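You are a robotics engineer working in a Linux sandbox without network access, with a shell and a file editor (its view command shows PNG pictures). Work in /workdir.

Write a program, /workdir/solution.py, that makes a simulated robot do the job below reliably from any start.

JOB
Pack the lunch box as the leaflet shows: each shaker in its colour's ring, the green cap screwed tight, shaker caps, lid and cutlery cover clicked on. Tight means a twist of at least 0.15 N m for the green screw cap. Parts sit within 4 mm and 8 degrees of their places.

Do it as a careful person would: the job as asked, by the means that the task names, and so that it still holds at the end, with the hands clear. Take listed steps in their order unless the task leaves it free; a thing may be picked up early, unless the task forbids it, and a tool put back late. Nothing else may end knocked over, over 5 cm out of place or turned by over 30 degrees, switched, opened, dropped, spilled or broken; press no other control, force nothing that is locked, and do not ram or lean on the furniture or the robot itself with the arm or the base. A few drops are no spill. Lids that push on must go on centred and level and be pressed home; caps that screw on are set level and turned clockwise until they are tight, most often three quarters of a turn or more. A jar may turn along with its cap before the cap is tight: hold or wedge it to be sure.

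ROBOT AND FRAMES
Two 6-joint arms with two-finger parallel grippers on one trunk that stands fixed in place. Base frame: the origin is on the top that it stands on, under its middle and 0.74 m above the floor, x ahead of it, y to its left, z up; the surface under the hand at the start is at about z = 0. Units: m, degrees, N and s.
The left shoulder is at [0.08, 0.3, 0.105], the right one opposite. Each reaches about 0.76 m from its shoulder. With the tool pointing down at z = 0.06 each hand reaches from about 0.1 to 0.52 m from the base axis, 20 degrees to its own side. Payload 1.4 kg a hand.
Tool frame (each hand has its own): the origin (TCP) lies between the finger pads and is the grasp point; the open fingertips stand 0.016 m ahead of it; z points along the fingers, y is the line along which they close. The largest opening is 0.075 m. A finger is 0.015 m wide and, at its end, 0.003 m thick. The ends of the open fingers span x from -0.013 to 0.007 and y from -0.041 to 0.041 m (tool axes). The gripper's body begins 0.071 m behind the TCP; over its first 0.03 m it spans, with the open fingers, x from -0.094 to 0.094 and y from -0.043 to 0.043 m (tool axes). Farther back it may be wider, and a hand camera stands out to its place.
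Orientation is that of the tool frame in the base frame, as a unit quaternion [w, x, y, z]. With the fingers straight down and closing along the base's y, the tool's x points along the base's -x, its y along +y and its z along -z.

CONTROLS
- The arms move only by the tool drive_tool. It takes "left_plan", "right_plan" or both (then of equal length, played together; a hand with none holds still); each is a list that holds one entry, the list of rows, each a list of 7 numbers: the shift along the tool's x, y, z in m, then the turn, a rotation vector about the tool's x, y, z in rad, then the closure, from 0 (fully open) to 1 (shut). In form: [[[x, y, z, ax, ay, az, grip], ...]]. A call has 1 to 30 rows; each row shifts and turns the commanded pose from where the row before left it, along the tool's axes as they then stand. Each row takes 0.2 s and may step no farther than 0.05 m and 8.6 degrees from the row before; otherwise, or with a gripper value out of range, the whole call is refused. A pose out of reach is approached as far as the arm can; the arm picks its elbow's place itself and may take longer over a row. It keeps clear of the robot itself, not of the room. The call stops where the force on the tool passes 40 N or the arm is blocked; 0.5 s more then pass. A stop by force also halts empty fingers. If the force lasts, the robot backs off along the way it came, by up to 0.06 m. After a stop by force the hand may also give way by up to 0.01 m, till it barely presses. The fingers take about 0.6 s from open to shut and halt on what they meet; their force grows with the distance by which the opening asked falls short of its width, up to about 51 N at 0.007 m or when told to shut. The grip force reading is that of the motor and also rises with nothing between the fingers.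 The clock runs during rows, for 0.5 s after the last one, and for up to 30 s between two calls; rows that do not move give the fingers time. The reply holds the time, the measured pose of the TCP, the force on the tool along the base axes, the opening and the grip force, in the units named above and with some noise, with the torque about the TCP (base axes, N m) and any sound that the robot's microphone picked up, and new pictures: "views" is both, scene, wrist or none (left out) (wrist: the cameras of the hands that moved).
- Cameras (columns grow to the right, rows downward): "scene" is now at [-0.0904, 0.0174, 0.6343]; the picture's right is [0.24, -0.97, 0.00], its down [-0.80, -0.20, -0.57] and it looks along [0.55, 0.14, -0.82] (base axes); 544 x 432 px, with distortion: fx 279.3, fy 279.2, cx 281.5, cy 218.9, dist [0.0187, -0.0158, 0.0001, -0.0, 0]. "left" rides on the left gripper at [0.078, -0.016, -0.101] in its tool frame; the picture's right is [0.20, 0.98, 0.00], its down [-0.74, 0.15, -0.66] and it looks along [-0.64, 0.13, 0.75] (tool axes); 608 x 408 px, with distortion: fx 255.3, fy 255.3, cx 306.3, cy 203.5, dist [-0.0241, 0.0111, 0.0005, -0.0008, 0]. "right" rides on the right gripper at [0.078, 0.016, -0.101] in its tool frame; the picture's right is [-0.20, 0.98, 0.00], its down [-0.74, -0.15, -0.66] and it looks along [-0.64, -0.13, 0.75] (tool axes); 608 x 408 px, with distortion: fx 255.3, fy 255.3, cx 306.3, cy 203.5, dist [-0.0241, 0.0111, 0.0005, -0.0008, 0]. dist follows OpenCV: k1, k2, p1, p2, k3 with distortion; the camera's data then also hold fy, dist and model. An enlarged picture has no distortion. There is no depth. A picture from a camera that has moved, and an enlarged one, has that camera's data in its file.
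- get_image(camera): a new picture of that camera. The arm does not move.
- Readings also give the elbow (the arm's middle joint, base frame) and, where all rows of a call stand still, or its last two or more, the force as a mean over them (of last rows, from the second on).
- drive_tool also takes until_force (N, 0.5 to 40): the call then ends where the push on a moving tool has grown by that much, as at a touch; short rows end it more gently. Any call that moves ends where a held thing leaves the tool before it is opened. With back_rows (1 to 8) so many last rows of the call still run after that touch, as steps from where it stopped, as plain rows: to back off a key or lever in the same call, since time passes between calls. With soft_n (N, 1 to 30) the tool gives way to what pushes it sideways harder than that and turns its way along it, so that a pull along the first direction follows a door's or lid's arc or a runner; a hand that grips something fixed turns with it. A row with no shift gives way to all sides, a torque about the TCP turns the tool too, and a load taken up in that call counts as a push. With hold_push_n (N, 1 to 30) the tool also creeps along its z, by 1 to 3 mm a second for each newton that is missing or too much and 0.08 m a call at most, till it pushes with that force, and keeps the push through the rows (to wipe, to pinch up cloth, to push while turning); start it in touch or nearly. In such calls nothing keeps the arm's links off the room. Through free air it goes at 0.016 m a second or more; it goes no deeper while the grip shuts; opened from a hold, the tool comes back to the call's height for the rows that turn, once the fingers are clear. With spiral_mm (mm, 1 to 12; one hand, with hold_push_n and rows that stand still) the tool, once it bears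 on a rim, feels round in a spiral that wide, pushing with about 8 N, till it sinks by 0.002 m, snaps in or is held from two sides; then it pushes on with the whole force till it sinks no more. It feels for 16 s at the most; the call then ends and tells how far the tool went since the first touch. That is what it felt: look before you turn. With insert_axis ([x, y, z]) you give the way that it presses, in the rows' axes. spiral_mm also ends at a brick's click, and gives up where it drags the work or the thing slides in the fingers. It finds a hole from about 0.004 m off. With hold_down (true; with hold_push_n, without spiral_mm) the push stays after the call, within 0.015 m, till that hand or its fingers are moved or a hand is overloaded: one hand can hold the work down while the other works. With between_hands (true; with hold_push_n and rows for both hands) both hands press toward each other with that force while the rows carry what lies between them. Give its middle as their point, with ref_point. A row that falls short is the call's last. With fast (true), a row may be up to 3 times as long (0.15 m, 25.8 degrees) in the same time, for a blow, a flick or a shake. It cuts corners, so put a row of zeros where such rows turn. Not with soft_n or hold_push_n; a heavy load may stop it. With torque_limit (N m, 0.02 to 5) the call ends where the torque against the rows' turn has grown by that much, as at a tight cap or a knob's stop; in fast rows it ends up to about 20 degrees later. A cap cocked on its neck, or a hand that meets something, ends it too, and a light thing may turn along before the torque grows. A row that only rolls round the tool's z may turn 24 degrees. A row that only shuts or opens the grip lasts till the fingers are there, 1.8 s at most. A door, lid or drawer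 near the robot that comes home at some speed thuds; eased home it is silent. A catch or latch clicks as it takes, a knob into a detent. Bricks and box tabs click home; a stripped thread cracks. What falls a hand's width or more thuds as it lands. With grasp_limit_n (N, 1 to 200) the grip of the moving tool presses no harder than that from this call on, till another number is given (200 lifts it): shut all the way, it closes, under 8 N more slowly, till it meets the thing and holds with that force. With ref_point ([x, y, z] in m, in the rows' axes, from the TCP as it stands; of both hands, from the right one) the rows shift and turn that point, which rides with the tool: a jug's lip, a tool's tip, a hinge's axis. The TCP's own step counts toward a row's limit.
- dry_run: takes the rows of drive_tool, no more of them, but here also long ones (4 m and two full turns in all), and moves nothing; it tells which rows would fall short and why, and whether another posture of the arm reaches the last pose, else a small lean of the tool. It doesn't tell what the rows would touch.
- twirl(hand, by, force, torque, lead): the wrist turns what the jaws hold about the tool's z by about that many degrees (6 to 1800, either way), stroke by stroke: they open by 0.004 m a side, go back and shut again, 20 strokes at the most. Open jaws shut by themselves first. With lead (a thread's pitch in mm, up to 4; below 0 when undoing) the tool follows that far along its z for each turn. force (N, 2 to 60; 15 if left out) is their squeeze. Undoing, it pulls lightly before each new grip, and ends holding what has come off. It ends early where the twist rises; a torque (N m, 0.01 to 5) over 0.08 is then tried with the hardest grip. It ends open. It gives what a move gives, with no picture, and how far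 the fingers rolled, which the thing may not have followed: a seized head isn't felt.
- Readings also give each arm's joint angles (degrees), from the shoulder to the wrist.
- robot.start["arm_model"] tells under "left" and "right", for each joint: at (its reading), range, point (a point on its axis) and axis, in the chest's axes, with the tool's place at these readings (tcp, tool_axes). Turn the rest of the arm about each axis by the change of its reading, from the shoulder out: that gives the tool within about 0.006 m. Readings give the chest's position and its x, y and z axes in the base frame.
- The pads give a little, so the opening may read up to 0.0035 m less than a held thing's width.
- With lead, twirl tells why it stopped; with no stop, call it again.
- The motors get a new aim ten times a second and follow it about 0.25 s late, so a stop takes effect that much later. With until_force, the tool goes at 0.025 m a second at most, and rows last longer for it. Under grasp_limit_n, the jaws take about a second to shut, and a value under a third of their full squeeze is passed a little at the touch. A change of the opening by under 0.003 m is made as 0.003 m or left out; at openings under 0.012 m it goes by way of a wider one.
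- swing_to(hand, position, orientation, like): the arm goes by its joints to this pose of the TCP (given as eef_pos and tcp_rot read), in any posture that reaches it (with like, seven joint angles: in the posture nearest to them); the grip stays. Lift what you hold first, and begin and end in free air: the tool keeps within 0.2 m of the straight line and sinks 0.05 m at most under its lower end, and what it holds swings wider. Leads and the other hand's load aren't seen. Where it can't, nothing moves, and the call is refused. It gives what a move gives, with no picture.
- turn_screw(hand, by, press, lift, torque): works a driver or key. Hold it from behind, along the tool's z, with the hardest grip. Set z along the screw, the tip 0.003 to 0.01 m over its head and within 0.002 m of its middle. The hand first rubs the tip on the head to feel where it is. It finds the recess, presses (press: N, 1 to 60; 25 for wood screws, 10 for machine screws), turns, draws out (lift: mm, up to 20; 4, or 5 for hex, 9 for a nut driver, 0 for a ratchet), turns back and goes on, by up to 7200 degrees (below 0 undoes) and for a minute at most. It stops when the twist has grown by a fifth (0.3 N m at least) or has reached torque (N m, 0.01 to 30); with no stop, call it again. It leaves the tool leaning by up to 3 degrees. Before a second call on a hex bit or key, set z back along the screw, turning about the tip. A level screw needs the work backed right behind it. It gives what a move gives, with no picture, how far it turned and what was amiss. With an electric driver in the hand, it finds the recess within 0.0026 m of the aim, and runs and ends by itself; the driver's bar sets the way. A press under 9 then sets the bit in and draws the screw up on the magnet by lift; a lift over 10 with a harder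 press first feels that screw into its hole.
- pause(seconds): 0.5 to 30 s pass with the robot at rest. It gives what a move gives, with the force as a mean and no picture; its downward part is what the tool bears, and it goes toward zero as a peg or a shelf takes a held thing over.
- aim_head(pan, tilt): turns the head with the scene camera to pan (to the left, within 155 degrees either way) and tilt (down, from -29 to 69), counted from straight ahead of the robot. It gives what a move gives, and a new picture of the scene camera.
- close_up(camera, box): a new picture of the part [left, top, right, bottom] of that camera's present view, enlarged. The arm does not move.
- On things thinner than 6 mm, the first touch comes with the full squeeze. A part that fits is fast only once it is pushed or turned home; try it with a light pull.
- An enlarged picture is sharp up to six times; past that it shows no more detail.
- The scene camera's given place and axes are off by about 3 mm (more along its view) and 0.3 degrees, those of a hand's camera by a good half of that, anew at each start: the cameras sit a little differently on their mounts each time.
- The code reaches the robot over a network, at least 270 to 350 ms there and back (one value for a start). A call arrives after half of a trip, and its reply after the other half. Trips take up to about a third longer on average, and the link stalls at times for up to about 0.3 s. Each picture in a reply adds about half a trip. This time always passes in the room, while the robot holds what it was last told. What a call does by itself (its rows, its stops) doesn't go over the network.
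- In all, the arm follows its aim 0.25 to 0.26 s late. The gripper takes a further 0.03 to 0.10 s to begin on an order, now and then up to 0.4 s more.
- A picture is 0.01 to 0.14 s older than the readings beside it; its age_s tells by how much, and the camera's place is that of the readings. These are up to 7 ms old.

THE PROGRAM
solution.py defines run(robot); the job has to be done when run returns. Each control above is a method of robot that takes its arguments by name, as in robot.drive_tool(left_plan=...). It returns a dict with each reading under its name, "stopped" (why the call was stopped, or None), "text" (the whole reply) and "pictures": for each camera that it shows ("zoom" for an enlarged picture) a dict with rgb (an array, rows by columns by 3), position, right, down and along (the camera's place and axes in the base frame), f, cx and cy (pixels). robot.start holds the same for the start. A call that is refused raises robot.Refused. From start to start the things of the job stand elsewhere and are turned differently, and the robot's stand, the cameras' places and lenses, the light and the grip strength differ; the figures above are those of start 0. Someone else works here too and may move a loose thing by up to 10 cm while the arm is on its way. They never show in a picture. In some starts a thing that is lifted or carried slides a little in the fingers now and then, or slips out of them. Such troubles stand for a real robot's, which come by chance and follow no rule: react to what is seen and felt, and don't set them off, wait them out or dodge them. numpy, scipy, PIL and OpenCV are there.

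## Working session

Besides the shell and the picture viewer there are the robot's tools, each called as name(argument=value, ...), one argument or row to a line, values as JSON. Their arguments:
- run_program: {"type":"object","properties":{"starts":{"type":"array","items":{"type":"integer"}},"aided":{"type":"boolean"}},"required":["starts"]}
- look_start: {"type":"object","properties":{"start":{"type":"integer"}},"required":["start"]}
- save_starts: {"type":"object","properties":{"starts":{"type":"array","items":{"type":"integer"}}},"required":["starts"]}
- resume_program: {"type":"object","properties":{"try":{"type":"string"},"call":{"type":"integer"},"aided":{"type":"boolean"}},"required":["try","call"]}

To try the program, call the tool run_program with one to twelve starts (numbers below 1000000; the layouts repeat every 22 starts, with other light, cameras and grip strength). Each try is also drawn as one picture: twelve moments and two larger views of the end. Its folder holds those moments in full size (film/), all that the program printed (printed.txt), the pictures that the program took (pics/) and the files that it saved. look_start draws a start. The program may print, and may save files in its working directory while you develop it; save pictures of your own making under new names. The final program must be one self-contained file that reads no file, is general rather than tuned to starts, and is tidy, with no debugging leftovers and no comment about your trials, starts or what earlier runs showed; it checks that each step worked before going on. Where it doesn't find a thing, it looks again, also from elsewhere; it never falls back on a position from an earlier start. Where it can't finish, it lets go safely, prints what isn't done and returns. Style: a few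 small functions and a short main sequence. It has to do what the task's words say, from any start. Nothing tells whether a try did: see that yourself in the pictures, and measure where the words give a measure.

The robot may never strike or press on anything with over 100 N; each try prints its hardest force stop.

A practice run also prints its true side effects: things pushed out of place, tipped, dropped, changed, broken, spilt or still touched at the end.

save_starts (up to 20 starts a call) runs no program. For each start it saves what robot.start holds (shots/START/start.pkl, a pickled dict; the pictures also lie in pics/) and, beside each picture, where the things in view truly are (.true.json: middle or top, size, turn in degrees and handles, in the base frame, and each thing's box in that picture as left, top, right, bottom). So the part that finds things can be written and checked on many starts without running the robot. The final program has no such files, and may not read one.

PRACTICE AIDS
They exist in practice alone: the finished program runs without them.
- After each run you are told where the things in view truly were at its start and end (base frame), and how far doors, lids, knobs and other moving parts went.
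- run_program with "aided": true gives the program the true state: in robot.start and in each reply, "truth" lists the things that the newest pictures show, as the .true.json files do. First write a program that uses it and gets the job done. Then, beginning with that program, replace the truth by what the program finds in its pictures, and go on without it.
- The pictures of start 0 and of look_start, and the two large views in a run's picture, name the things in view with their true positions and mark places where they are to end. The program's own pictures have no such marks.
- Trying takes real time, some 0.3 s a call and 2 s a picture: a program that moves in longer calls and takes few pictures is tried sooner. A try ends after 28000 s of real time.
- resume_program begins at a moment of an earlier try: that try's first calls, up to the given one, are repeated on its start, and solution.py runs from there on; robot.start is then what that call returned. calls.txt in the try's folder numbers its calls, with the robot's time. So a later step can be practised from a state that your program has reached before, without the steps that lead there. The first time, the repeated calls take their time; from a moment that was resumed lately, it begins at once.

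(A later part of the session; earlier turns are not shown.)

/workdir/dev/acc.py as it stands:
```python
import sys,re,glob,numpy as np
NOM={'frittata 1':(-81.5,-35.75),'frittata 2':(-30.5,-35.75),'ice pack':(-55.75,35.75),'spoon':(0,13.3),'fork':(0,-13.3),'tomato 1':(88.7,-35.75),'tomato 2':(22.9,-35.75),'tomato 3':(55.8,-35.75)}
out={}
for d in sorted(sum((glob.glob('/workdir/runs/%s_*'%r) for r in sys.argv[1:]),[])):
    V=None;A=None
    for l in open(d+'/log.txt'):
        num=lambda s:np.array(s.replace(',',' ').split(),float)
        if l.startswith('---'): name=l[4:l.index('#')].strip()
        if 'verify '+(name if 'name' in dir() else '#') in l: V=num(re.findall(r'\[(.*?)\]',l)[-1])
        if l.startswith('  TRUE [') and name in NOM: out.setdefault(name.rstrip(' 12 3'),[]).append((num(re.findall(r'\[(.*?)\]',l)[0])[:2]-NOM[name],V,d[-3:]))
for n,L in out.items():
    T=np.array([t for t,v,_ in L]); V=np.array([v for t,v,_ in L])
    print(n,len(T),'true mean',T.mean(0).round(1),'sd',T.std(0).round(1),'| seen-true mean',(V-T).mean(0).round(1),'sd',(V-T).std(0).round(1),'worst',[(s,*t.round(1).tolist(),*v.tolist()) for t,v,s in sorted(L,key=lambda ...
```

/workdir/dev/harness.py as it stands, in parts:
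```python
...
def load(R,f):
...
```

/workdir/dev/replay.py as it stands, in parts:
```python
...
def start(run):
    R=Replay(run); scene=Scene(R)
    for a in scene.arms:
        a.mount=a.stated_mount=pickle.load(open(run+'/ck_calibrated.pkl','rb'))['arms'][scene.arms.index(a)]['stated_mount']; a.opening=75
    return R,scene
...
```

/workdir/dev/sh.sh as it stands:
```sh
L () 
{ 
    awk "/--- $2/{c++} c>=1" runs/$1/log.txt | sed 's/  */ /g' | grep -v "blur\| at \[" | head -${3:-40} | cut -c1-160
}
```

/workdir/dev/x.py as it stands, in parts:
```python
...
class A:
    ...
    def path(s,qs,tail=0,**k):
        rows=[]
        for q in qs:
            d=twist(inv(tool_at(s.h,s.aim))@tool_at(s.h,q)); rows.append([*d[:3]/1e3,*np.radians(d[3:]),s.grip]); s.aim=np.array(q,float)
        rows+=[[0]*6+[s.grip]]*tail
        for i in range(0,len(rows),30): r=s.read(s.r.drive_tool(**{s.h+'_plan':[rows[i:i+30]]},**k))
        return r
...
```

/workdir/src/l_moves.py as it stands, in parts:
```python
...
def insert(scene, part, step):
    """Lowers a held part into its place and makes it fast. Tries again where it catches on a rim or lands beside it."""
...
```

```bash
cd /workdir; cat src/g_arm.py; cat src/e_kin.py
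```

```text
# ---------------------------------------------------------------- arms

LAG = np.array([0.45, 0.55, 0.7, 0.8, 0.8, 0.68])
STIFFNESS = np.radians([80, 80, 80, 10, 10, 10])
ROW_UNITS = np.repeat([0.001, np.pi / 180], 3)
WIDEST, SINK = 75.0, (0, 0, -10)
# An arm's errors: shift of its foot, offsets of its joints, give of its big and small joints, pose of its tool.
USUAL_ERRORS = np.r_[np.zeros(9), 0.07, 0.5, np.zeros(6)]
ERROR_SPREAD = np.r_[8, 8, 8, 1, 1, 1, 2.5, 2.5, 2.5, 0.04, 0.2, 1.2, 1.2, 1.2, 0.2, 0.2, 0.2]


class Trouble(Exception):
    """A step did not work."""


def joint_errors(errors, joints):
    return errors[3:9] + np.repeat(errors[9:11], 3) * burden(joints)


def true_tool(hand, errors, joints):
    return pose(errors[:3]) @ tool_at(hand, joints + joint_errors(errors, joints)) @ pose(errors[11:14], errors[14:])


class Arm:
    """One arm. `joints` are as read, `goal` is where they were last sent, and `pose` is where the tool truly is."""

    def __init__(self, robot, hand):
        self.robot, self.hand = robot, hand
        self.errors, self.lag = USUAL_ERRORS.copy(), {way: LAG.copy() for way in (-1, 1)}
        self.aim, self.sent, self.sense, self.sag = None, None, np.zeros(6), np.zeros(6)
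        self.closure, self.squeeze, self.push, self.snapped, self.refused = 0.0, 200, 0, False, []
        self.read(robot.start)
        self.goal = self.joints
        self.frame = View(robot.start['pictures'][hand])
        self.mount = self.stated_mount = inv(tool_at(hand, self.joints)) @ self.frame.pose

    def read(self, reply):
        rotation = Rotation.from_quat(np.roll(reply[self.hand + '_tcp_rot'], -1)).as_rotvec(degrees=True)
        self.joints = joints_for(self.hand, pose(1000 * np.array(reply[self.hand + '_eef_pos']), rotation))
        self.opening, self.torque = 1000 * reply[self.hand + '_opening'], reply[self.hand + '_moment'][2]
        self.clench = reply[self.hand + '_grasp_force']
        self.load = reply.get(self.hand + '_mean force', reply[self.hand + '_contact_force'])[2]
        self.snapped |= 'snap' in reply.get('text', '')

    @property
    def pose(self):
        return self.tool(self.joints)

    @property
    def gape(self):
        """How wide the fingers are open, or are about to be."""
        return max(self.opening, (1 - self.closure) * WIDEST)

    def tool(self, joints):
        return true_tool(self.hand, self.errors, joints)

    def camera(self, joints, errors):
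        return true_tool(self.hand, errors, joints) @ self.mount

    def solve(self, tool):
        """The joint readings at which the tool truly has this pose."""
        joints = joints_for(self.hand, pose(-self.errors[:3]) @ tool @ pose(-self.errors[11:14], -self.errors[14:]))
        return joints - joint_errors(self.errors, joints - self.errors[3:9])

    def bodies(self):
        limbs = links(self.hand, self.joints + joint_errors(self.errors, self.joints))
        return hand_bodies(self.pose, self.opening) + [(solids, pose(self.errors[:3]) @ at) for solids, at in zip(LIMBS, limbs)]

    def regain(self):
        """Makes the commanded pose known again. It drifts with time, and jumps when either arm is stopped."""
        self.sense, self.sag, self.push = np.zeros(6), np.zeros(6), 0
        for rise in (0, 8, 20):
            aim = np.clip(joints_for(self.hand, shift(z=rise) @ tool_at(self.hand, self.joints)), LOWEST, HIGHEST)
            tool = tool_at(self.hand, aim)
            tool[:3, 3] = tool[:3, 3].round(1)
            orientation = np.roll(Rotation.from_matrix(tool[:3, :3]).as_quat(), 1)
            try:
                self.read(self.robot.swing_to(hand=self.hand, position=list(tool[:3, 3] / 1000), orientation=list(orientation)))
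            except self.robot.Refused:
                continue
            self.aim, self.goal, self.sent = aim, aim, tool
            return
        self.aim, self.goal, self.sent = self.joints, self.joints, tool_at(self.hand, self.joints)

    def _rows(self, aim):
        """The fewest rows that take the command to these joint angles. The robot takes rows to four decimals."""
        aim = np.clip(aim, LOWEST - 1.5, HIGHEST + 1.5)
        for count in range(int(abs(aim - self.aim).max() / 12) + 1, 200):
            sent, rows = self.sent, []
            for joints in np.linspace(self.aim, aim, count + 1)[1:]:
                rows.append((twist(inv(sent) @ tool_at(self.hand, joints)) * ROW_UNITS).round(4))
                sent = sent @ pose(*np.split(rows[-1] / ROW_UNITS, 2))
            if (norm(np.reshape(rows / ROW_UNITS, (-1, 2, 3)), axis=2) < (45, 8.4)).all():
                break
        self.aim, self.sent = aim, sent
        return [[*row, self.closure] for row in rows]

    def command(self, aims):
        """Sends the command through these joint angles, and lets the arm come to rest unless it pushes.

        When a light grip settles, the robot takes that for a loss and stops; then the move is taken up again."""
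        rows = [row for aim in [*aims, *[aims[-1]] * (0 if self.push else 2)] for row in self._rows(aim)]
        for first in range(0, len(rows), 30):
            reply = self.robot.drive_tool(**{self.hand + '_plan': [rows[first:first + 30]]}, grasp_limit_n=self.squeeze)
            self.read(reply)
            if 'out of reach' in reply['text']:
                self.refused.append(self.joints)
            if reply['stopped'] or 'out of reach' in reply['text']:
                meant = self.goal, self.sense, self.sag, self.push
                self.regain()
                if self.squeeze < LIGHT and self.clench > 0.7 and 'left the tool' in str(reply['stopped']):
                    self.goal, self.sense, self.sag, self.push = meant
                    return self.command(aims[norm(np.subtract(aims, self.joints), axis=1).argmin():])
                raise Trouble(f'the {self.hand} arm was stopped: {reply["stopped"] or "out of reach"}')

    def lead(self, joints, force):
        """How far the command has to lead the soft joints for the tool to push straight down."""
        heights = np.array([tool_at(self.hand, joints + step)[2, 3] for step in np.r_[np.zeros((1, 6)), 0.01 * np.eye(6)]])
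        return -force * np.degrees(heights[1:] - heights[0]) / 10 / STIFFNESS

    def follow(self, path):
        """Takes the joints along a path. The command leads each joint by what its friction holds it back."""
        if self.aim is None:
            self.regain()
        aims = []
        for joints in path:
            moved = joints - self.goal
            self.sense, self.goal = np.where(abs(moved) > 0.03, np.sign(moved), self.sense), joints
            lag = np.where(self.sense > 0, self.lag[1], self.lag[-1]) + (0, 0.055 * abs(burden(joints)[1]), 0, 0, 0, 0)
            aims.append(joints + self.sense * lag + self.sag + (self.push and self.lead(joints, self.push)))
        self.command(aims)

    def land(self, tool, within, path, onward):
        """Brings the tool to a pose, each joint the way that it will go on, and again while it is off. Learns friction."""
        joints, self.sag = self.solve(tool), np.zeros(6)
        sense = np.where(self.solve(shift(*onward) @ tool) - joints < -0.1, -1, 1)
        for _ in range(6):
            self.follow([*path, *(joints - sense * back for back in (1.5, 1.5, 0.9, 0.5, 0.2, 0))])
            slight = np.clip(joints - self.joints, -0.3, 0.3)
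            for way, lag in self.lag.items():
                self.lag[way] = np.clip(lag + 0.3 * (sense == way) * way * slight, LAG - 0.35, LAG + 0.35)
            if norm((self.pose - tool)[:3, 3] * (1, 1, 0.3)) < within:
                break
            path, self.sag = (), self.sag + 0.7 * np.clip(joints - self.joints - slight, -1.5, 1.5)

    def line(self, start, end, step):
        """The joint angles along a straight line between two poses of the tool."""
        way = twist(inv(start) @ end)
        shares = np.linspace(0, 1, int(max(norm(way[:3]), 1.5 * norm(way[3:])) / step) + 2)[1:]
        return [self.solve(start @ pose(share * way[:3], share * way[3:])) for share in shares]

    def slide(self, tool, step=8):
        self.follow(self.line(self.tool(self.goal), tool, step))

    def settle(self, tool, soft=False):
        """Lowers the tool onto a pose, by short stages that make up for the joints' lag, or till it meets something.
        Gives how far it is left above the pose."""
        start = self.tool(self.goal)[2, 3] - tool[2, 3]
        for up in [up for up in (20, 16, 12, 8, 4) if up < start - 1] + [0, 0, 0]:
            turning_back = self.sense * (self.solve(shift(z=up) @ tool) - self.goal) < -0.03
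            self.sag = self.sag * ~turning_back
            self.slide(shift(z=up) @ tool, 8 if up == 20 else 2)
            short = self.pose[2, 3] - tool[2, 3]
            if self.load > (3.5 if soft else 4.5) and short > up + 1 or not up and short < 0.7:
                break
            self.sag = self.sag + 0.7 * np.clip(self.goal - self.joints, -1, 1)
        note('    settle', up, round(self.load, 1), twist(inv(tool) @ self.pose)[:3].round(1))
        return short

    def feel(self):
        """Feels round for the hole that a held thing stands beside, and pushes it in."""
        rows = [[[0, 0, 0, 0, 0, 0, self.closure]] * 3]
        self.read(self.robot.drive_tool(**{self.hand + '_plan': rows}, grasp_limit_n=self.squeeze, hold_push_n=10,
                                        spiral_mm=5, insert_axis=list(-self.pose[2, :3])))
        self.regain()

    def press(self, force):
        self.push = force
        self.follow([self.goal])

    def relax(self):
        """Takes all load off what the tool touches."""
        self.sense, self.sag, self.push, self.goal = np.zeros(6), np.zeros(6), 0, self.joints
        self.follow([self.goal])

    def grip(self, opening, force=200):
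        """Moves the fingers. The jolt of that can make the robot stop; then they are told once more."""
        self.closure, self.squeeze = float(np.clip(1 - opening / WIDEST, 0, 1)), force
        try:
            self.command([self.aim])
        except Trouble:
            self.command([self.aim])

    def look(self, points=None):
        """A picture from the hand's camera: all of it, or enlarged to show some points."""
        if points is None:
            view = View(self.robot.get_image(camera=self.hand)['pictures'][self.hand])
        else:
            self.frame.pose = self.camera(self.joints, self.errors)
            view = View(self.robot.close_up(camera=self.hand, box=self.frame.crop(points))['pictures']['zoom'])
        self.joints = view.joints = joints_for(self.hand, view.pose @ inv(self.stated_mount))
        view.opening = self.opening
        return self.place(view)

    def place(self, view):
        """Gives a view of this arm its true pose, and the hand as a screen."""
        view.pose = self.camera(view.joints, self.errors)
        view.screens = hand_bodies(self.tool(view.joints), view.opening)
        return view
# ---------------------------------------------------------------- kinematics

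SIDE = {'left': 1, 'right': -1}
LOWEST = np.array([-148, -88, 20, -88, 2, -118])
HIGHEST = np.array([173, 118, 175, 88, 178, 118])
DOWN, HEAD = turn(y=180), (-160, 0, 640, 1)
UPPER_ARM, FOREARM, WRIST_DROP, TOOL = 264.0, (245.0, 60.0), 74.0, (44.0, 0.0, 166.3)


def foot(hand):
    """Where an arm's first axis stands, at the height of the shoulder."""
    return np.array([60.0, 300.0 * SIDE[hand], 105.0])


def links(hand, joints):
    """The poses of shoulder, elbow, wrist, hand and tool."""
    side = SIDE[hand]
    shoulder = pose(foot(hand), (0, 0, -side * joints[0])) @ pose((20, 0, 0), (0, joints[1], 0))
    elbow = shoulder @ pose((0, 0, UPPER_ARM), (0, joints[2] - 90, 0))
    wrist = elbow @ pose((FOREARM[0], 0, FOREARM[1]), (0, joints[3] - 90, 0))
    palm = wrist @ pose((0, 0, -WRIST_DROP), (side * (joints[4] - 90), 0, 0)) @ turn(z=side * joints[5]) @ DOWN
    return shoulder, elbow, wrist, palm, palm @ pose(TOOL)


def tool_at(hand, joints):
    return links(hand, joints)[-1]


def joints_for(hand, tool):
    """The joint angles for a tool pose; beyond the arm's length the elbow comes out below its range."""
    side = SIDE[hand]
    palm = carried(tool, np.negative(TOOL)) - foot(hand)
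    yaw = heading(palm)
    axes = turn(z=-yaw) @ tool @ DOWN
    pitch, sway, roll = heading(axes[2::-2, 2]), -np.degrees(np.arcsin(axes[1, 2])), heading(axes[1, 1::-1])
    out = norm(palm[:2]) - 20 + WRIST_DROP * np.sin(np.radians(pitch))
    up = palm[2] + WRIST_DROP * np.cos(np.radians(pitch))
    upper, fore, span = UPPER_ARM, norm(FOREARM), np.hypot(out, up)
    shoulder = np.degrees(np.arctan2(out, up) - np.arccos(np.clip((upper ** 2 + span ** 2 - fore ** 2) / (2 * upper * span), -1, 1)))
    elbow = np.degrees(np.arccos(np.clip((span ** 2 - upper ** 2 - fore ** 2) / (2 * upper * fore), -1, 1))) + heading(FOREARM)
    elbow -= max(span - upper - fore, 0)
    return np.array([-side * yaw, shoulder, elbow, pitch + 180 - shoulder - elbow, 90 + side * sway, side * roll])


def burden(joints):
    """The torque of the arm's own weight at each joint, in N m."""
    upper, fore, pitch = np.radians(np.cumsum(joints[1:4]) - (0, 90, 180))
    wrist = -1.6 * np.sin(pitch)
    elbow = wrist + 4.9 * np.cos(fore) + 1.45 * np.sin(fore)
    return np.array([0, elbow + 8.1 * np.sin(upper), elbow, wrist, 0.63 * np.cos(np.radians(joints[4])) * np.cos(pitch), 0])


# What the robot's own guard keeps the left arm from: rods, each with its two ends and how much thinner it is than a foot.
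RODS = np.array([*(rod for y in (-300, 300) for rod in ((60, y, 0, 60, y, 119, 0), (60, y - 68, 38, 60, y + 68, 38, 14))),
                 (19, 0, 40, -163, 0, 480, 33), (4, 0, 30, 4, 0, 31, 10), (60, -300, 105, 48, -254, 360, 10)])


def crowding(joints, opening):
    """How much room either arm has in a posture, before the guard keeps it from the stand or from the other arm."""
    _, _, wrist, _, tool = links('left', joints)
    balls = [(x, side * y, z) for x, y, z in ((-4, opening / 2, 5), (1, opening / 2 + 18, -60), (-69, 45, -65)) for side in (-1, 1)]
    ways = np.r_[carried(tool, [*balls, (90, -21, -103)]), carried(wrist, [(22, 10, -26)])][:, None] - RODS[:, :3]
    rods = RODS[:, 3:6] - RODS[:, :3]
    ways -= rods * np.clip((ways * rods).sum(2) / (rods * rods).sum(1), 0, 1)[..., None]
    return ((norm(ways, axis=2) + RODS[:, 6]).min(1) - (79, 79, 80, 80, 93, 93, 79, 133)).min()


def finger(side):
    """A finger's cross-sections from tip to root, its inner face at y = 0."""
    return [block(7 - back, thick, z, z, (7 + back) / 2, side * thick / 2)[::2]
            for z, back, thick in ((16, -5, 2.5), (-16, -37, 7.5), (-54, -75, 24), (-72, -96, 24))]


FINGERS = {side: [Solid('robot', np.vstack(finger(side)[:2])), Solid('robot', np.vstack(finger(side)[1:]))] for side in (-1, 1)}
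FINGERTIPS = [Solid('black', [(x, side * (37.7 + y), z) for z, back, thick in ((15.5, -3, 2), (13, -6.6, 3), (-16, -30, 7.5))
                              for x in (6.3, back) for y in (0, thick)]) for side in (-1, 1)]
PAD = np.array([(x, 0, z) for z in np.arange(15.5, -12, -1) for x in np.arange(6, max(z - 19, -13), -1)])
PALM = [Solid('robot', block(106, 92, -95, -70, -43)), Solid('robot', drum(30, -200, -95, -44))]
LIMBS = [[Solid('robot', block(80, 80, -40, 304))], [Solid('robot', block(325, 76, -38, 98, 122))],
         [Solid('robot', block(130, 80, -105, 35, 30))]]
STAND = [*(Solid('robot', points) for y in (-300, 300) for points in (drum(42, 0, 140, 60, y), block(72, 202, 0, 6, 60, y))),
         Solid('robot', drum(55, 0, 20)), Solid('robot', np.r_[drum(28, 0, 1), drum(28, 480, 481, -125)])]


def hand_bodies(tool, opening):
    return [(PALM, tool)] + [(FINGERS[side], tool @ shift(y=side * opening / 2)) for side in (-1, 1)]


def hand_points(hand, opening):
    """Points all over a hand, and how far to keep things from each."""
    points = []
    for z in (16, 11, 5, -1, -8, -16, -28, -40, -54):
        back, thick = z - 21, np.interp(z, (-54, -16, 16), (24, 7.5, 2.5))
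        for x in np.linspace(7, back, 2 + int((7 - back) / (6.5 if z > -20 else 14))):
            points += [(x, side * (opening / 2 + thick), z, max(-z / 12, 0)) for side in (-1, 1)]
    points += [(x, y * max(40, opening / 2 + 20), -72, 12) for x in (-90, -44, 3) for y in (-1, 0, 1)]
    points = np.array([*points, (89, -16 * SIDE[hand], -116, 26), (40, -8 * SIDE[hand], -122, 14), (-44, 0, -130, 38),
                       (-44, 0, -185, 45), (-44, 0, -240, 50)])
    return points[:, :3], points[:, 3]
```

```bash
cd /workdir; cat src/i_route.py; sed -n 100,132p runs/038_start173/calls.txt | cut -c1-170; cat dev/harness.py
```

```text
# ---------------------------------------------------------------- ways for the arms

TUCKED = np.array([-75, -15, 75, 75, 90, 0.0])
PARKED = np.array([-145, 50, 30, 80, 90, 0.0])


def held_by(scene, arm):
    return next((part for part in scene.parts.values() if part.carrier is arm), None)


def other_arm(scene, arm):
    return scene.arms[1 - scene.arms.index(arm)]


def slack(joints):
    """How far joint angles are from the ends of their ranges. A nearly straight elbow adds little reach."""
    return min(*joints - LOWEST, *HIGHEST - joints, max(joints[2] - LOWEST[2], 0) ** 2 / 45)


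def leeway(scene, arm, joints, opening):
    """How much room a posture has: before the robot's guard, as reckoned and as met with, between the wrist's motor
    and the leaflet, and between the load and the upper arm."""
    gaps = [crowding(joints, opening)] + [2 * abs(joints - refused).max() - 16 for refused in arm.refused]
    (shoulder, _, wrist, _, tool), leaflet, held = links(arm.hand, joints), scene['leaflet'], held_by(scene, arm)
    if leaflet.known:
        gaps.append(LEAFLET.solids[1].distance(carried(inv(leaflet.pose) @ pose(arm.errors[:3]) @ wrist, (55, 0, -70))) - 58)
    if held and held.kind is not BOX:
        gaps.append(LIMBS[0][0].distance(carried(inv(shoulder) @ tool @ held.offset, held.kind.hem)).min() - 8)
    return min(gaps)


def ease(scene, arm, tool, opening):
    """How far a pose of the tool is from all limits of the arm, in about degrees."""
    joints = arm.solve(tool)
    spare = slack(joints)
    return spare if spare < 0 else min(spare, leeway(scene, arm, joints, opening) / 2 + 1.5)


def room(scene, tools, points, margins, *but):
    """For each of some poses: how far points that ride with it keep from everything but the parts named."""
    tools = np.array(tools)
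    placed = points @ tools[:, :3, :3].transpose(0, 2, 1) + tools[:, None, :3, 3]
    return clearance(placed, margins, scene.bodies(*but) + [(STAND, np.eye(4))])


def outfit(scene, arm):
    """Points all over a hand and its load, and how far to keep things from each."""
    points, margins = hand_points(arm.hand, arm.gape)
    held = held_by(scene, arm)
    load = carried(held.offset, held.kind.hem) if held else np.zeros((0, 3))
    return np.r_[points, load], np.r_[margins, np.zeros(len(load))]


def pinch(scene, arm, path):
    """By how much the hand and its load lack room along a path of joint angles: in all, and at the worst."""
    postures = np.concatenate([np.linspace(start, end, int(abs(end - start).max() / 3) + 2) for start, end in zip(path, path[1:])])
    tools = np.array([arm.tool(joints) for joints in postures])
    gaps = room(scene, tools, *outfit(scene, arm), held_by(scene, arm))
    gaps = np.minimum(gaps, [leeway(scene, arm, joints, arm.gape) + 15 for joints in postures])
    gone = np.r_[0, norm(np.diff(tools[:, :3, 3], axis=0), axis=1).cumsum()]
    needed = np.minimum(np.minimum(gaps[0] + 0.1 * gone, gaps[-1] + 0.1 * (gone[-1] - gone)), 18) - 2
    lack = np.maximum(needed - gaps, 0)
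    return lack @ lack, lack.max()


def posture_for(arm, tool):
    return np.clip(arm.solve(tool), LOWEST + 2, HIGHEST - 2)


def raised(arm, joints, height, radius):
    """A posture like this one, with the tool at least so high and at most so far out."""
    tool = arm.tool(joints)
    out = tool[:2, 3] - foot(arm.hand)[:2]
    return posture_for(arm, shift(*out * min(radius / norm(out) - 1, 0), max(height - tool[2, 3], 0)) @ tool)


def route(scene, arm, joints):
    """A clear path to a posture, without its end: up, over and down, and bent at random for as long as that helps."""
    ends, tried, chance = (arm.goal, joints), [], np.random.default_rng(0)
    hang, far = outfit(scene, arm)[0][:, 2].max(), apart(*map(arm.tool, ends)) > 100
    for height, radius in product((0, 60, 85, 115, 160, 210)[int(far):], (np.inf, 330)):
        first, last = ([raised(arm, end, height + hang, out) for out in (np.inf, radius)] for end in ends)
        vias = [*first, (first[1] + last[1]) / 2, *last[::-1]]
        tried.append((pinch(scene, arm, [ends[0], *vias, ends[1]]), vias))
        if tried[-1][0][0] == 0:
            return vias
    lack, vias = min(tried, key=lambda item: item[0])
    for which in chance.integers(len(vias), size=300):
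        if lack[1] > 2:
            tool = arm.tool(vias[which])
            tool = pose(tool[:3, 3] + chance.normal(0, 18, 3), (0, 0, chance.normal(0, 15))) @ shift(*-tool[:3, 3]) @ tool
            bent = [*vias[:which], posture_for(arm, tool), *vias[which + 1:]]
            lack, vias = min((lack, vias), (pinch(scene, arm, [ends[0], *bent, ends[1]]), bent), key=lambda item: item[0])
    if lack[1] > 12:
        raise Trouble(f'there is no clear way for the {arm.hand} arm')
    return vias


def stow(scene, arm, posture=TUCKED):
    """Takes an arm out of the way."""
    if abs(arm.goal - posture).max() > 5:
        near, far = (np.r_[max(joints[0], -130), TUCKED[1:]] for joints in (arm.goal, posture))
        arm.follow([*route(scene, arm, near), near, far, posture])
        arm.aim = None


def travel(scene, arm, tool, within=np.inf, onward=SINK):
    """Takes an arm's tool to a pose in free air, from which it is to go on in some direction."""
    stow(scene, other_arm(scene, arm))
    if arm.goal[0] < PARKED[0] + 5:
        stow(scene, arm)
    joints = arm.solve(tool)
    if slack(joints) < -1:
        raise Trouble(f'the {arm.hand} arm cannot reach that far')
    arm.land(tool, within, route(scene, arm, joints) if abs(joints - arm.goal).max() > 3 else (), onward)
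100 292.0 s drive_tool
101 292.3 s close_up
102 295.0 s drive_tool
103 302.0 s drive_tool
104 303.8 s drive_tool
105 304.1 s get_image
106 304.7 s close_up
107 307.7 s drive_tool
108 308.7 s swing_to
109 309.8 s swing_to
110 311.1 s drive_tool
111 312.2 s swing_to
112 313.6 s drive_tool
113 314.6 s swing_to
114 316.1 s drive_tool
115 317.1 s swing_to
116 318.5 s drive_tool
117 319.6 s swing_to
118 321.0 s drive_tool
119 322.0 s swing_to
120 323.4 s drive_tool
121 324.4 s swing_to
122 325.8 s drive_tool
123 326.8 s swing_to
124 328.3 s drive_tool
125 329.3 s swing_to
126 330.7 s drive_tool
127 332.1 s drive_tool
128 339.1 s drive_tool
129 340.7 s drive_tool
130 343.4 s drive_tool
131 346.0 s drive_tool
132 348.6 s drive_tool
"""Development wrapper: logs calls, saves fit overlays, pickles the scene at checkpoints."""
import sys,traceback,types
sys.path.insert(0,'/workdir/dev')
import lib
from lib import *
G=lib.__dict__
LOG=open('log.txt','w',buffering=1)
def log(*a): print(*a,file=LOG)
KNOWN={'time','chest position','chest axes','head pan, tilt',''}
class Rec:
    def __init__(s,robot): s.r=robot; s.Refused=robot.Refused; s.start=robot.start; s.n=0; s.truth={}; s.log=[]; s.t=0; s.kept=[]; s.lags=[]; s.see(robot.start)
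    scene=None; cap=1800
    def keep(s,view,part,fit,guess=None):
        v=copy(view); v.__dict__={k:x for k,x in v.__dict__.items() if k not in('smooth','tint','screens')}; v._likeness={}
        s.kept.append(dict(n=s.n,view=v,name=part.name,guess=fit.guess if guess is None else guess,hold=part.hold[1:],pose=fit.pose,tool=part.carrier.pose,hand=part.carrier.hand,parts={n:p.pose for n,p in s.scene.parts.items() if p.known},truth=dict(s.fresh)))
    def mark(s,scene,step):
        log('  TRUE',inbox(s,scene[step.part])); save(scene,step.part)
    def see(s,r):
        seen={}
        for t in r.get('truth') or []: seen.setdefault(t['name'],[]).append(t)
        s.truth.update(seen); s.fresh=seen
    def __getattr__(s,n):
        if n.startswith('__'): raise AttributeError(n)
        def f(**k):
            s.n+=1
            if s.n>s.cap: raise KeyboardInterrupt('cap')
            r=getattr(s.r,n)(**k); s.see(r); s.last=r; s.t=r.get('time',s.t)
            s.log.append((s.n,n,{a:b for a,b in k.items()},{a:b for a,b in r.items() if a not in('pictures',)}))
            if n=='drive_tool' and s.scene:
                for a in s.scene.arms:
                    if a.hand+'_plan' in k: s.lags.append((s.n,a.hand,a.joints.copy(),joints_for(a.hand,reading(r,a.hand)),a.aim.copy(),a.goal.copy(),a.sense.copy(),0,a.push,len(k[a.hand+'_plan'][0])))
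            if r.get('stopped'): log('#%d STOP'%s.n,r['stopped'])
            t=r.get('text','')
            for l in t.split('\n'):
                if l.split(':')[0] not in KNOWN and not l.startswith(('stops so far','stopped in','left_','right_','left joints','right joints')) and n in('drive_tool','swing_to'): log('#%d'%s.n,l[:200])
            return r
        return f
TRUE={'box':'lunch box','lid':'lunch box lid','cover':'cutlery cover','frittata':'frittata square','tomato':'orange tomato','pot':'dressing pot','green cap':'green screw cap','white cap':'white shaker cap','black cap':'black shaker cap','spoon':'travel spoon','fork':'travel fork'}
def true_of(R,part):
    n=part.name.rstrip(' 123'); T=[truth_pose(t) for t in R.truth.get(TRUE.get(n,n),[])]
    return min(T,key=lambda t:norm(t[:3,3]-part.pose[:3,3])) if T and part.known else None
def err(R,part,at=None):
    t=true_of(R,part); at=part.pose if at is None else at
    if t is None: return None
    return np.r_[at[:3,3]-t[:3,3],wrapped(heading(at[:,0])-heading(t[:,0]),part.kind.period) if part.kind.period else 0].round(1)
def save(scene,name):
    ix={id(a):a.hand for a in scene.arms}; ix.update({id(p):p.name for p in scene.parts.values()})
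    d=dict(n=scene.robot.n,origin=getattr(scene,'origin',os.getcwd()),arms=[{k:v for k,v in a.__dict__.items() if k not in('robot','frame')} for a in scene.arms],
      parts={n:dict({k:v for k,v in p.__dict__.items() if k not in('kind','carrier','hold')},carrier=ix.get(id(p.carrier))) for n,p in scene.parts.items()},
      scene={k:v for k,v in scene.__dict__.items() if k not in('robot','arms','parts')})
    pickle.dump(d,open('ck_%s.pkl'%name.replace(' ','_'),'wb')); log('== checkpoint',name,'call',scene.robot.n,'t',scene.robot.t,'cpu %.0f'%time.process_time())
def load(R,f):
    d=pickle.load(open(f,'rb')); scene=Scene.__new__(Scene); scene.robot=R; scene.arms=[]; scene.__dict__.update(d.get('scene',{})); scene.origin=d.get('origin',os.path.dirname(f))
    for a in d['arms']:
        arm=Arm.__new__(Arm); arm.__dict__.update(push=0,refused=[],heard=''); arm.__dict__.update(a); arm.robot=R; scene.arms.append(arm)
        if 'frame' not in a: arm.frame=View(R.r.get_image(camera=arm.hand)['pictures'][arm.hand] if hasattr(R,'r') else load_pic('/workdir/start0/pics/000_%s.png'%arm.hand))
        else: arm.frame=a['frame']
    scene.parts={n:Part(n,G['THINGS'][n]) for n in d['parts']}
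    ix={a.hand:a for a in scene.arms}; ix.update(scene.parts)
    for n,p in d['parts'].items(): scene.parts[n].__dict__.update(p,carrier=ix.get(p['carrier']))
    if R is not None: R.n=d['n']; R.scene=scene
    return scene
def main(fn):
    def run(robot):
        R=Rec(robot); G['print']=G['note']=log
        try: fn(R)
        except BaseException: traceback.print_exc(file=LOG); print(traceback.format_exc()[-600:])
        pickle.dump(R.log,open('log.pkl','wb')); pickle.dump(R.lags,open('lags.pkl','wb')); pickle.dump([dict(k,view=k['view'].__dict__) for k in R.kept],open('kept.pkl','wb')); import resource; print('calls',R.n,'t',R.t,'cpu %.0f'%time.process_time(),'MB',resource.getrusage(0).ru_maxrss//1000)
    return run
# ---- overlays of every fit made through refit
_refit=G['refit']; os.makedirs('fits',exist_ok=True)
def refit(scene,part,view,*a,**k):
    f=_refit(scene,part,view,*a,**k)
    if scene.robot is not None and getattr(f,'outlines',None):
        im=cv2.resize(view.rgb,None,fx=2,fy=2,interpolation=cv2.INTER_CUBIC); o=f.outlines[0]; P=view.pixels(carried(f.pose,o.points))*2+.5
        for p,c in zip(P,o.coloured): cv2.circle(im,(int(p[0]*16),int(p[1]*16)),14,(255,0,255) if c else (255,255,0),-1,cv2.LINE_AA,4)
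        lo=np.maximum(P.min(0)-60,0).astype(int); hi=(P.max(0)+60).astype(int)
        refit.n+=1; cv2.imwrite('fits/%03d_%d_%s.jpg'%(scene.robot.n,refit.n%10,part.name.replace(' ','_')),im[lo[1]:hi[1],lo[0]:hi[0],::-1])
    return f
refit.n=0; G['refit']=refit
def inbox(R,part,base='lunch box'):
    n=part.name.rstrip(' 123'); T=R.truth.get(TRUE.get(n,n),[]); b=R.truth.get(base)
    if not T or not b or not part.known: return None
    t=min(T,key=lambda t:norm(truth_pose(t)[:3,3]-part.pose[:3,3]))
    return '%s tilt %s top %.0f%s'%(twist(inv(truth_pose(b[0]))@truth_pose(t))[[0,1,2,5]].round(1),t['tilt'],1000*t['foot_top_z'][1],'' if t['name'] in R.fresh and base in R.fresh else ' stale')
def survey_errors(R,scene):
    E={n:err(R,p) if p.known else 'MISSING' for n,p in scene.parts.items() if p.kind.holds}
    G_=[e for e in E.values() if isinstance(e,np.ndarray)]
    if not G_: return [n for n,e in E.items() if isinstance(e,str)]
    m=np.median(G_,0)*(1,1,0,0)
    return m[:2],{n:e if isinstance(e,str) else (e-m).round() for n,e in E.items() if isinstance(e,str) or e is not None and abs(e-m).max()>4}
```

```bash
cd /workdir; cat > tmp/x173.py <<'E'
import sys,pickle; sys.path.insert(0,'dev')
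from lib import *
L=pickle.load(open('runs/038_start173/log.pkl','rb'))
for n,name,k,r in L:
    if 97<=n<=112 or n>=126:
        print(n,name,r.get('left_joint angles'),r.get('left_eef_pos'),r.get('left_opening'),r.get('left_grasp_force'),r.get('left_contact_force'), len(k.get('left_plan',[[]])[0]))
for n,name,k,r in L:
    if n==107: print(r['text'][:600])
G=pickle.load(open('runs/038_start173/lags.pkl','rb'))
for g in G:
    if 102<=g[0]<=112: print(g[0],g[1],'aim',g[4].round(1),'goal',g[5].round(1))
E
python3 tmp/x173.py
```

```text
97 drive_tool [17.1, 44.5, 0.0, 69.1, 62.8, 67.3, 101.0] [0.4836, 0.0608, 0.0406] 0.0202 0.1 [-0.1, 0.7, 1.7] 5
98 drive_tool [17.1, 44.4, 0.0, 70.9, 61.2, 67.5, 101.1] [0.4817, 0.0619, 0.0326] 0.0202 0.1 [1.6, 0.2, 0.6] 5
99 drive_tool [17.1, 44.4, 0.0, 70.9, 61.2, 67.5, 101.1] [0.4819, 0.0622, 0.0329] 0.0202 0.2 [1.0, -0.4, -0.1] 3
100 drive_tool [17.1, 44.4, 0.0, 70.9, 61.1, 67.5, 101.1] [0.4822, 0.0622, 0.0328] 0.0024 53.6 [1.6, -0.4, -0.2] 3
101 close_up None None None None None 0
102 drive_tool [17.0, 43.6, 0.0, 62.5, 71.4, 67.5, 101.0] [0.4806, 0.0631, 0.0754] 0.0015 53.3 [-1.0, 0.3, -0.9] 8
103 drive_tool [37.6, 19.6, 0.0, 99.4, 81.6, 107.3, -46.4] [0.3029, 0.2139, 0.0893] 0.0015 52.8 [1.6, -2.0, -0.1] 30
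104 drive_tool [36.5, 18.4, 0.0, 100.3, 80.8, 108.2, -47.5] [0.3061, 0.2207, 0.0915] 0.0015 53.6 [1.1, -2.0, 0.3] 5
105 get_image None None None None None 0
106 close_up None None None None None 0
107 drive_tool [36.4, 17.1, 0.0, 95.6, 87.0, 108.6, -47.6] [0.3064, 0.2222, 0.12] 0.0015 53.0 [-0.6, -0.9, -1.6] 7
108 swing_to [36.5, 17.1, 0.0, 95.5, 87.3, 108.6, -47.6] [0.3055, 0.2226, 0.1204] 0.0015 53.2 [-0.4, 0.3, -0.5] 0
109 swing_to [36.5, 17.1, 0.0, 95.5, 87.3, 108.6, -47.6] [0.3054, 0.2225, 0.1203] 0.0015 53.4 [-0.5, 0.4, -0.4] 0
110 drive_tool [36.5, 17.1, 0.0, 95.5, 87.3, 108.6, -47.6] [0.3054, 0.2225, 0.1203] 0.0015 52.7 [-0.9, 0.2, -0.5] 3
111 swing_to [36.5, 17.1, 0.0, 95.5, 87.3, 108.6, -47.6] [0.3054, 0.2225, 0.1203] 0.0015 52.8 [0.3, -0.1, 0.2] 0
112 drive_tool [36.5, 17.1, 0.0, 95.5, 87.3, 108.6, -47.6] [0.3054, 0.2225, 0.1203] 0.0015 53.0 [0.2, -0.5, -0.5] 3
126 drive_tool [36.5, 17.1, 0.0, 95.6, 87.3, 108.6, -47.6] [0.3054, 0.2226, 0.1203] 0.0015 53.0 [0.0, -0.9, 0.0] 3
127 drive_tool [36.5, 17.1, 0.0, 95.6, 87.3, 108.6, -47.6] [0.3054, 0.2226, 0.1203] 0.0015 53.0 [0.3, -0.6, -0.7] 3
128 drive_tool [16.7, 42.6, 0.0, 61.5, 71.8, 66.8, 100.5] [0.4836, 0.063, 0.0889] 0.0015 53.5 [0.2, 0.0, 0.5] 30
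129 drive_tool [17.1, 43.6, 0.0, 61.6, 71.5, 67.4, 100.8] [0.4831, 0.0609, 0.0799] 0.0015 53.5 [0.0, 0.1, -0.6] 4
130 drive_tool [16.9, 43.4, 0.0, 61.4, 72.1, 67.4, 100.9] [0.4829, 0.0626, 0.082] 0.0015 52.9 [-0.1, 0.9, -0.2] 9
131 drive_tool [17.1, 43.4, 0.0, 61.3, 71.4, 67.5, 100.8] [0.4845, 0.0609, 0.0824] 0.0015 53.1 [-0.2, -0.1, 1.4] 9
132 drive_tool [17.1, 43.1, 0.0, 62.1, 71.0, 67.5, 101.0] [0.4835, 0.0615, 0.0814] 0.0015 52.7 [1.2, 0.8, 1.9] 9
133 drive_tool [17.4, 42.8, 0.0, 68.8, 64.4, 67.3, 100.4] [0.4793, 0.0597, 0.055] 0.0015 52.8 [-1.2, 1.9, 2.9] 6
134 drive_tool [17.4, 42.9, 0.0, 68.7, 64.3, 67.3, 100.3] [0.4795, 0.0594, 0.0548] 0.0015 53.1 [-3.0, 1.4, 3.4] 5
135 drive_tool [17.4, 43.0, 0.0, 68.8, 63.9, 66.9, 100.1] [0.4802, 0.0583, 0.0542] 0.0015 53.2 [-1.6, 1.4, 6.0] 5
136 drive_tool [17.3, 42.9, 0.0, 68.8, 63.8, 66.8, 100.1] [0.4806, 0.0584, 0.0552] 0.0015 52.9 [2.0, -0.2, 2.1] 3
137 drive_tool [17.4, 42.9, 0.0, 68.8, 63.9, 66.8, 100.1] [0.4805, 0.0582, 0.0551] 0.0088 0.1 [1.5, 0.2, 0.0] 3
138 drive_tool [17.3, 42.5, 0.0, 62.0, 72.1, 66.8, 100.1] [0.4783, 0.0596, 0.0874] 0.0088 0.0 [0.0, 0.6, -1.5] 7
139 drive_tool [-66.8, -16.9, 0.0, 75.9, 76.2, 91.9, 0.2] [0.1574, 0.5414, 0.334] 0.0088 0.1 [-1.0, -0.6, 0.2] 30
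140 drive_tool [-74.6, -16.6, 0.0, 76.0, 76.3, 91.5, 0.2] [0.1254, 0.5529, 0.3317] 0.0088 0.1 [0.2, -1.4, -2.0] 4
time: 307.7
left_eef_pos: [0.3064, 0.2222, 0.12]
left_tcp_rot: [-0.184, 0.672, 0.703, 0.142]
left_contact_force: [-0.6, -0.9, -1.6]
left_moment: [-0.07, -0.04, 0.03]
left_opening: 0.0015
left_grasp_force: 53.0
left_joint angles: [36.4, 17.1, 0.0, 95.6, 87.0, 108.6, -47.6]
left_elbow: [0.139, 0.2419, 0.357]
left hand out of reach, approached as far as the arm can: row 5 (row 5: joint 4 at its end (1 is at the shoulder); short by 0.004 m and 0.0 degrees)
right_eef_pos: [0.1279, -0.5579, 0.3413]
right_tcp_rot: [0.314, 0.567, 0.724, -0.236]
right_contact_force: [0.5, 0.5, -0.3]
right_moment: [-0.0
102 left aim [ 17.1  41.8  61.8  71.7  67.6 101.1] goal [ 17.1  43.2  62.5  70.9  67.6 101.1]
103 left aim [ 36.1  17.1 101.2  79.7 109.4 -48.1] goal [ 36.6  18.4 100.7  80.2 108.7 -47.4]
104 left aim [ 36.1  17.1 101.2  79.7 109.4 -48.1] goal [ 36.6  18.4 100.7  80.2 108.7 -47.4]
107 left aim [ 36.2  15.7  93.8  88.6 109.5 -48.1] goal [ 36.6  17.   94.5  87.8 108.7 -47.4]
110 left aim [ 36.5  17.1  95.6  87.3 108.6 -47.6] goal [ 36.5  17.1  95.6  87.3 108.6 -47.6]
112 left aim [ 36.5  17.1  95.6  87.3 108.6 -47.6] goal [ 36.5  17.1  95.6  87.3 108.6 -47.6]
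```

```bash
cd /workdir; python3 dev/acc.py 038 | cut -c1-330; python3 tmp/cu.py 038 | head -5; python3 - <<'E'
import pickle,glob
f=glob.glob('/workdir/shots/*/start.pkl')[0]
s=pickle.load(open(f,'rb'))
for j in s['arm_model']['left']['joints'] if 'joints' in s['arm_model']['left'] else s['arm_model']['left']: print(j if not isinstance(j,dict) else j['range'])
E
grep -h "out of reach" runs/03[3-8]_*/log.txt | grep "^#" | cut -c1-190
```

```text
frittata 25 true mean [ 0.4 -0.5] sd [0.9 1. ] | seen-true mean [0.3 0.2] sd [0.5 0.5] worst [('183', 3.1, 0.2, 2.6, -0.1), ('169', 0.9, -2.5, 1.0, -2.2), ('180', -0.2, -1.9, 0.6, -0.9), ('170', -1.5, 0.8, -0.8, 0.7)]
ice pack 11 true mean [ 0.3 -0.6] sd [1.2 0.8] | seen-true mean [-0.1  0.2] sd [0.5 0.4] worst [('180', -1.6, -1.8, -1.3, -1.0), ('172', 1.5, -1.6, 0.9, -1.8), ('167', 2.0, -0.9, 1.4, -1.1), ('166', -2.0, 0.1, -2.4, 0.5)]
tomato 33 true mean [ 0.2 -0.3] sd [0.7 0.8] | seen-true mean [-0.3 -0. ] sd [0.9 0.5] worst [('168', 1.9, 0.9, 0.3, 0.2), ('180', 0.7, -1.9, 0.3, -1.3), ('169', 0.1, -1.9, -0.1, -1.2), ('180', -0.5, -1.6, -0.5, -1.0)]
spoon 11 true mean [ 0.6 -0.5] sd [1.1 0.8] | seen-true mean [-0.5  0. ] sd [1.  0.4] worst [('180', 2.2, -1.3, 0.5, -0.9), ('181', 2.1, 0.1, 1.8, -0.6), ('169', 1.8, -0.4, 1.6, -0.3), ('171', 1.5, 0.7, -1.0, 0.4)]
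fork 11 true mean [ 1.2 -0.2] sd [1.2 0.8] | seen-true mean [-0.8 -0. ] sd [1.1 0.4] worst [('180', 3.8, -0.8, 1.0, 0.0), ('166', 2.4, -0.7, 1.6, -0.4), ('181', 2.1, -0.1, 1.7, -0.4), ('169', -0.1, -1.8, 0.1, -2.2)]
22 sd x,y [1.16 0.88] mean [ 0.88 -0.11] hand-true sd 1.06 head-true sd 0.64 blur [1.25  1.39  1.44  1.555 1.8  ]
180 f x 3.8 y 0.8 blur 1.54 0.79 r24 hand 1.0 head 2.2
166 f x 2.4 y 0.7 blur 1.78 0.63 l0 hand 1.6 head 1.1
180 s x 2.2 y -1.3 blur 1.62 0.81 l24 hand 0.5 head 0.6
181 s x 2.1 y 0.1 blur 1.54 0.63 l0 hand 1.8 head 2.3
at
range
point
axis
slides
tcp
tool_axes
#849 left hand out of reach, approached as far as the arm can: row 4 (row 4: the arm would meet the robot's body; short by 0.003 m and 0.0 degrees)
#337 right hand out of reach, approached as far as the arm can: row 19 (row 19: the arm would meet the robot's body; short by 0.004 m and 0.0 degrees)
#534 right hand out of reach, approached as far as the arm can: row 19 (row 19: the arm would meet the robot's body; short by 0.006 m and 0.0 degrees)
#796 right hand out of reach, approached as far as the arm can: row 12 (row 12: the arm would meet the robot's body; short by 0.024 m and 2.0 degrees)
#642 right hand out of reach, approached as far as the arm can: row 3 (row 3: joint 3 at its end (1 is at the shoulder); short by 0.021 m and 3.0 degrees)
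#107 left hand out of reach, approached as far as the arm can: row 5 (row 5: joint 4 at its end (1 is at the shoulder); short by 0.004 m and 0.0 degrees)
```

```bash
cd /workdir; source dev/sh.sh; L 038_start167 "frittata 1" 75 | grep -v "settle\|clasp"
```

```text
--- frittata 1 # 182
plan frittata 1 4.5 ('left', 12.0) None 0.1 4.4
 locate frittata 1 0.96 122 [ 0.9 0.4 -0.6 -1.3 0.5 -1.3]
 locate frittata 1 0.98 445 [-0.8 -0.8 1.3 -0.3 0.2 1.3]
 grasp frittata 1 [-1.2 -0.3 0.2 -0.1 -0.2 -0.1] opening 42.2 43 2.9
 in hand frittata 1 0.99 299 [-1.6 0.4 0.9 -0.4 -0.2 0.5]
 locate box 0.85 750 [ 0.2 -0.5 0.1 -0.2 0.1 -0.1]
 down [-0.3 0.6 0.7 -0. -0.1 0. ] [ 0.3 -0.6 0.7]
 astray 0.77 0.98 [ 1.9 -1.4 0.6] [-1. 0.3 -0. -0. -0. 0. ]
 caught [-1. 1.6 0. -0. 0.1 0.1]
 in hand frittata 1 1.0 300 [ 0.1 -0. 0. -0.1 -1.2 -0.3]
 locate box 0.86 739 [-0.6 -0.1 -0.1 -0.1 0. -0. ]
 down [-0.5 0.4 1. 0.1 0. 0.1] [-0.2 -0.6 1. ]
 astray 0.76 0.98 [ 1. -1.5 0.7] [-0.3 0.3 -0. -0. 0. -0. ]
 locate box 0.83 844 [ 0.3 0.5 0.2 -0. 0.1 0.2]
 verify frittata 1 0.98 122 [-1.6 1.2 1.4 -0.1 -0.7 -0.1] [ 1.6 -1.2]
 TRUE [-80.5 -36.2 4. 89. ] tilt 0 top 34
== checkpoint frittata 1 call 231 t 541.7 cpu 44
--- frittata 2 # 231
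plan frittata 2 3.8 ('left', 0.0) None 0.1 3.8
 locate frittata 2 0.89 122 [ 1.4 -0.2 -0.6 -0.1 0.7 -0. ]
 locate frittata 2 1.0 445 [-0.8 0.2 1. 0.4 0.4 0.2]
 grasp frittata 2 [-0. -0.6 0.6 0. -0. -0. ] opening 41.8 43 4.1
 in hand frittata 2 1.0 293 [-1.1 0.3 0.4 -0.2 0.3 0.5]
 locate box 0.79 746 [-0.1 0. -0.4 0. -0.1 0. ]
 down [-0.3 0.8 0.8 0.1 0. -0. ] [ 0.3 -0.8 0.8]
 astray 0.79 0.8 [ 1.3 -1.8 0.2] [-0.1 0.3 -0. 0.2 -0. -0.1]
 caught [-1.6 1.8 0.1 0.1 0.2 0.1]
 in hand frittata 2 1.0 293 [-0.1 -0. -0.1 0.2 -0.2 0.2]
 locate box 0.79 749 [ 0.2 0.1 0. 0.1 -0. -0. ]
 down [-0.3 1.2 0.7 0.3 0.1 0.2] [ 0.5 -1.2 0.7]
 astray 0.81 0.79 [ 1.7 -1.7 0.2] [-0.5 0.1 -0.1 0.2 -0. -0. ]
 locate box 0.79 800 [-0.1 -0.1 -0.1 0. -0. 0.1]
 verify frittata 2 0.93 80 [-2.4 2.1 1.1 0.1 -0.1 0.9] [ 2.4 -2.1]
 verify frittata 2 0.93 301 [-2.4 2.1 1.1 0.1 -0.1 0.9] [ 2.4 -2.1]

Trouble: the frittata 2 does not sit right
--- frittata 2 # 280
plan frittata 2 12.4 ('left', 12.0) None 8.6 3.8
 locate frittata 2 0.95 77 [ 0.5 0.5 -0.5 -0.2 0.5 0. ]
 locate frittata 2 0.96 244 [-0.5 0.1 0.8 0.2 -1. -0.2]
#293 STOP stopped in row 3 (left hand): the held thing left the tool; the commanded pose is now the measured one
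 grasp frittata 2 [-0. -0.3 0.1 0.3 -0.2 -0.2] opening 42.5 43 2.0
 in hand frittata 2 1.0 300 [-1.9 0.2 0.5 -0.2 -1.1 0.2]
 locate box 0.75 687 [-0.1 -0.3 -0.1 0. 0. -0. ]
 down [-0.2 0.3 1.1 0. 0. 0.1] [ 0.2 -0.3 1.1]
 astray 0.82 0.9 [ 1.2 -1.5 0.4] [-0.7 0.2 0.1 0.1 -0. 0.1]
 locate box 0.78 751 [ 0. -0. -0.1 0. -0. 0. ]
 verify frittata 2 0.94 73 [-1.1 1.7 0.2 0.2 0.3 0.3] [ 1.1 -1.7]
 TRUE [-29.5 -36.8 4. -1. ] tilt 0 top 34
== checkpoint frittata 2 call 315 t 690.7 cpu 47
--- ice pack # 315
plan ice pack 18.4 ('left', 24.14) [240. 600. 60.] 6.8 3.6
 locate ice pack 0.99 191 [-0.8 7.3 -2.8 -0.1 0.1 -0. ]
 locate ice pack 1.0 400 [-0. -0.1 -0.3 -0.1 0.3 0.2]
 grasp ice pack [ 0.1 -0.3 -0.1 -0. 0.2 -0.2] opening 49.6 46 22.9
plan ice pack 3.6 ('left', 0.0) None 0.0 3.6
 locate ice pack 0.87 160 [-1.7 -0.1 1.2 0. 0. 0.1]
 locate ice pack 0.83 364 [-0.2 0.4 0.7 0.2 0.2 -0.1]
 grasp ice pack [-1. 1. -0.8 -0.2 -0.1 0.3] opening 45.9 46 25.7
 in hand ice pack 1.0 316 [-1.5 0.2 -0.9 -0.8 0.5 0. ]
```

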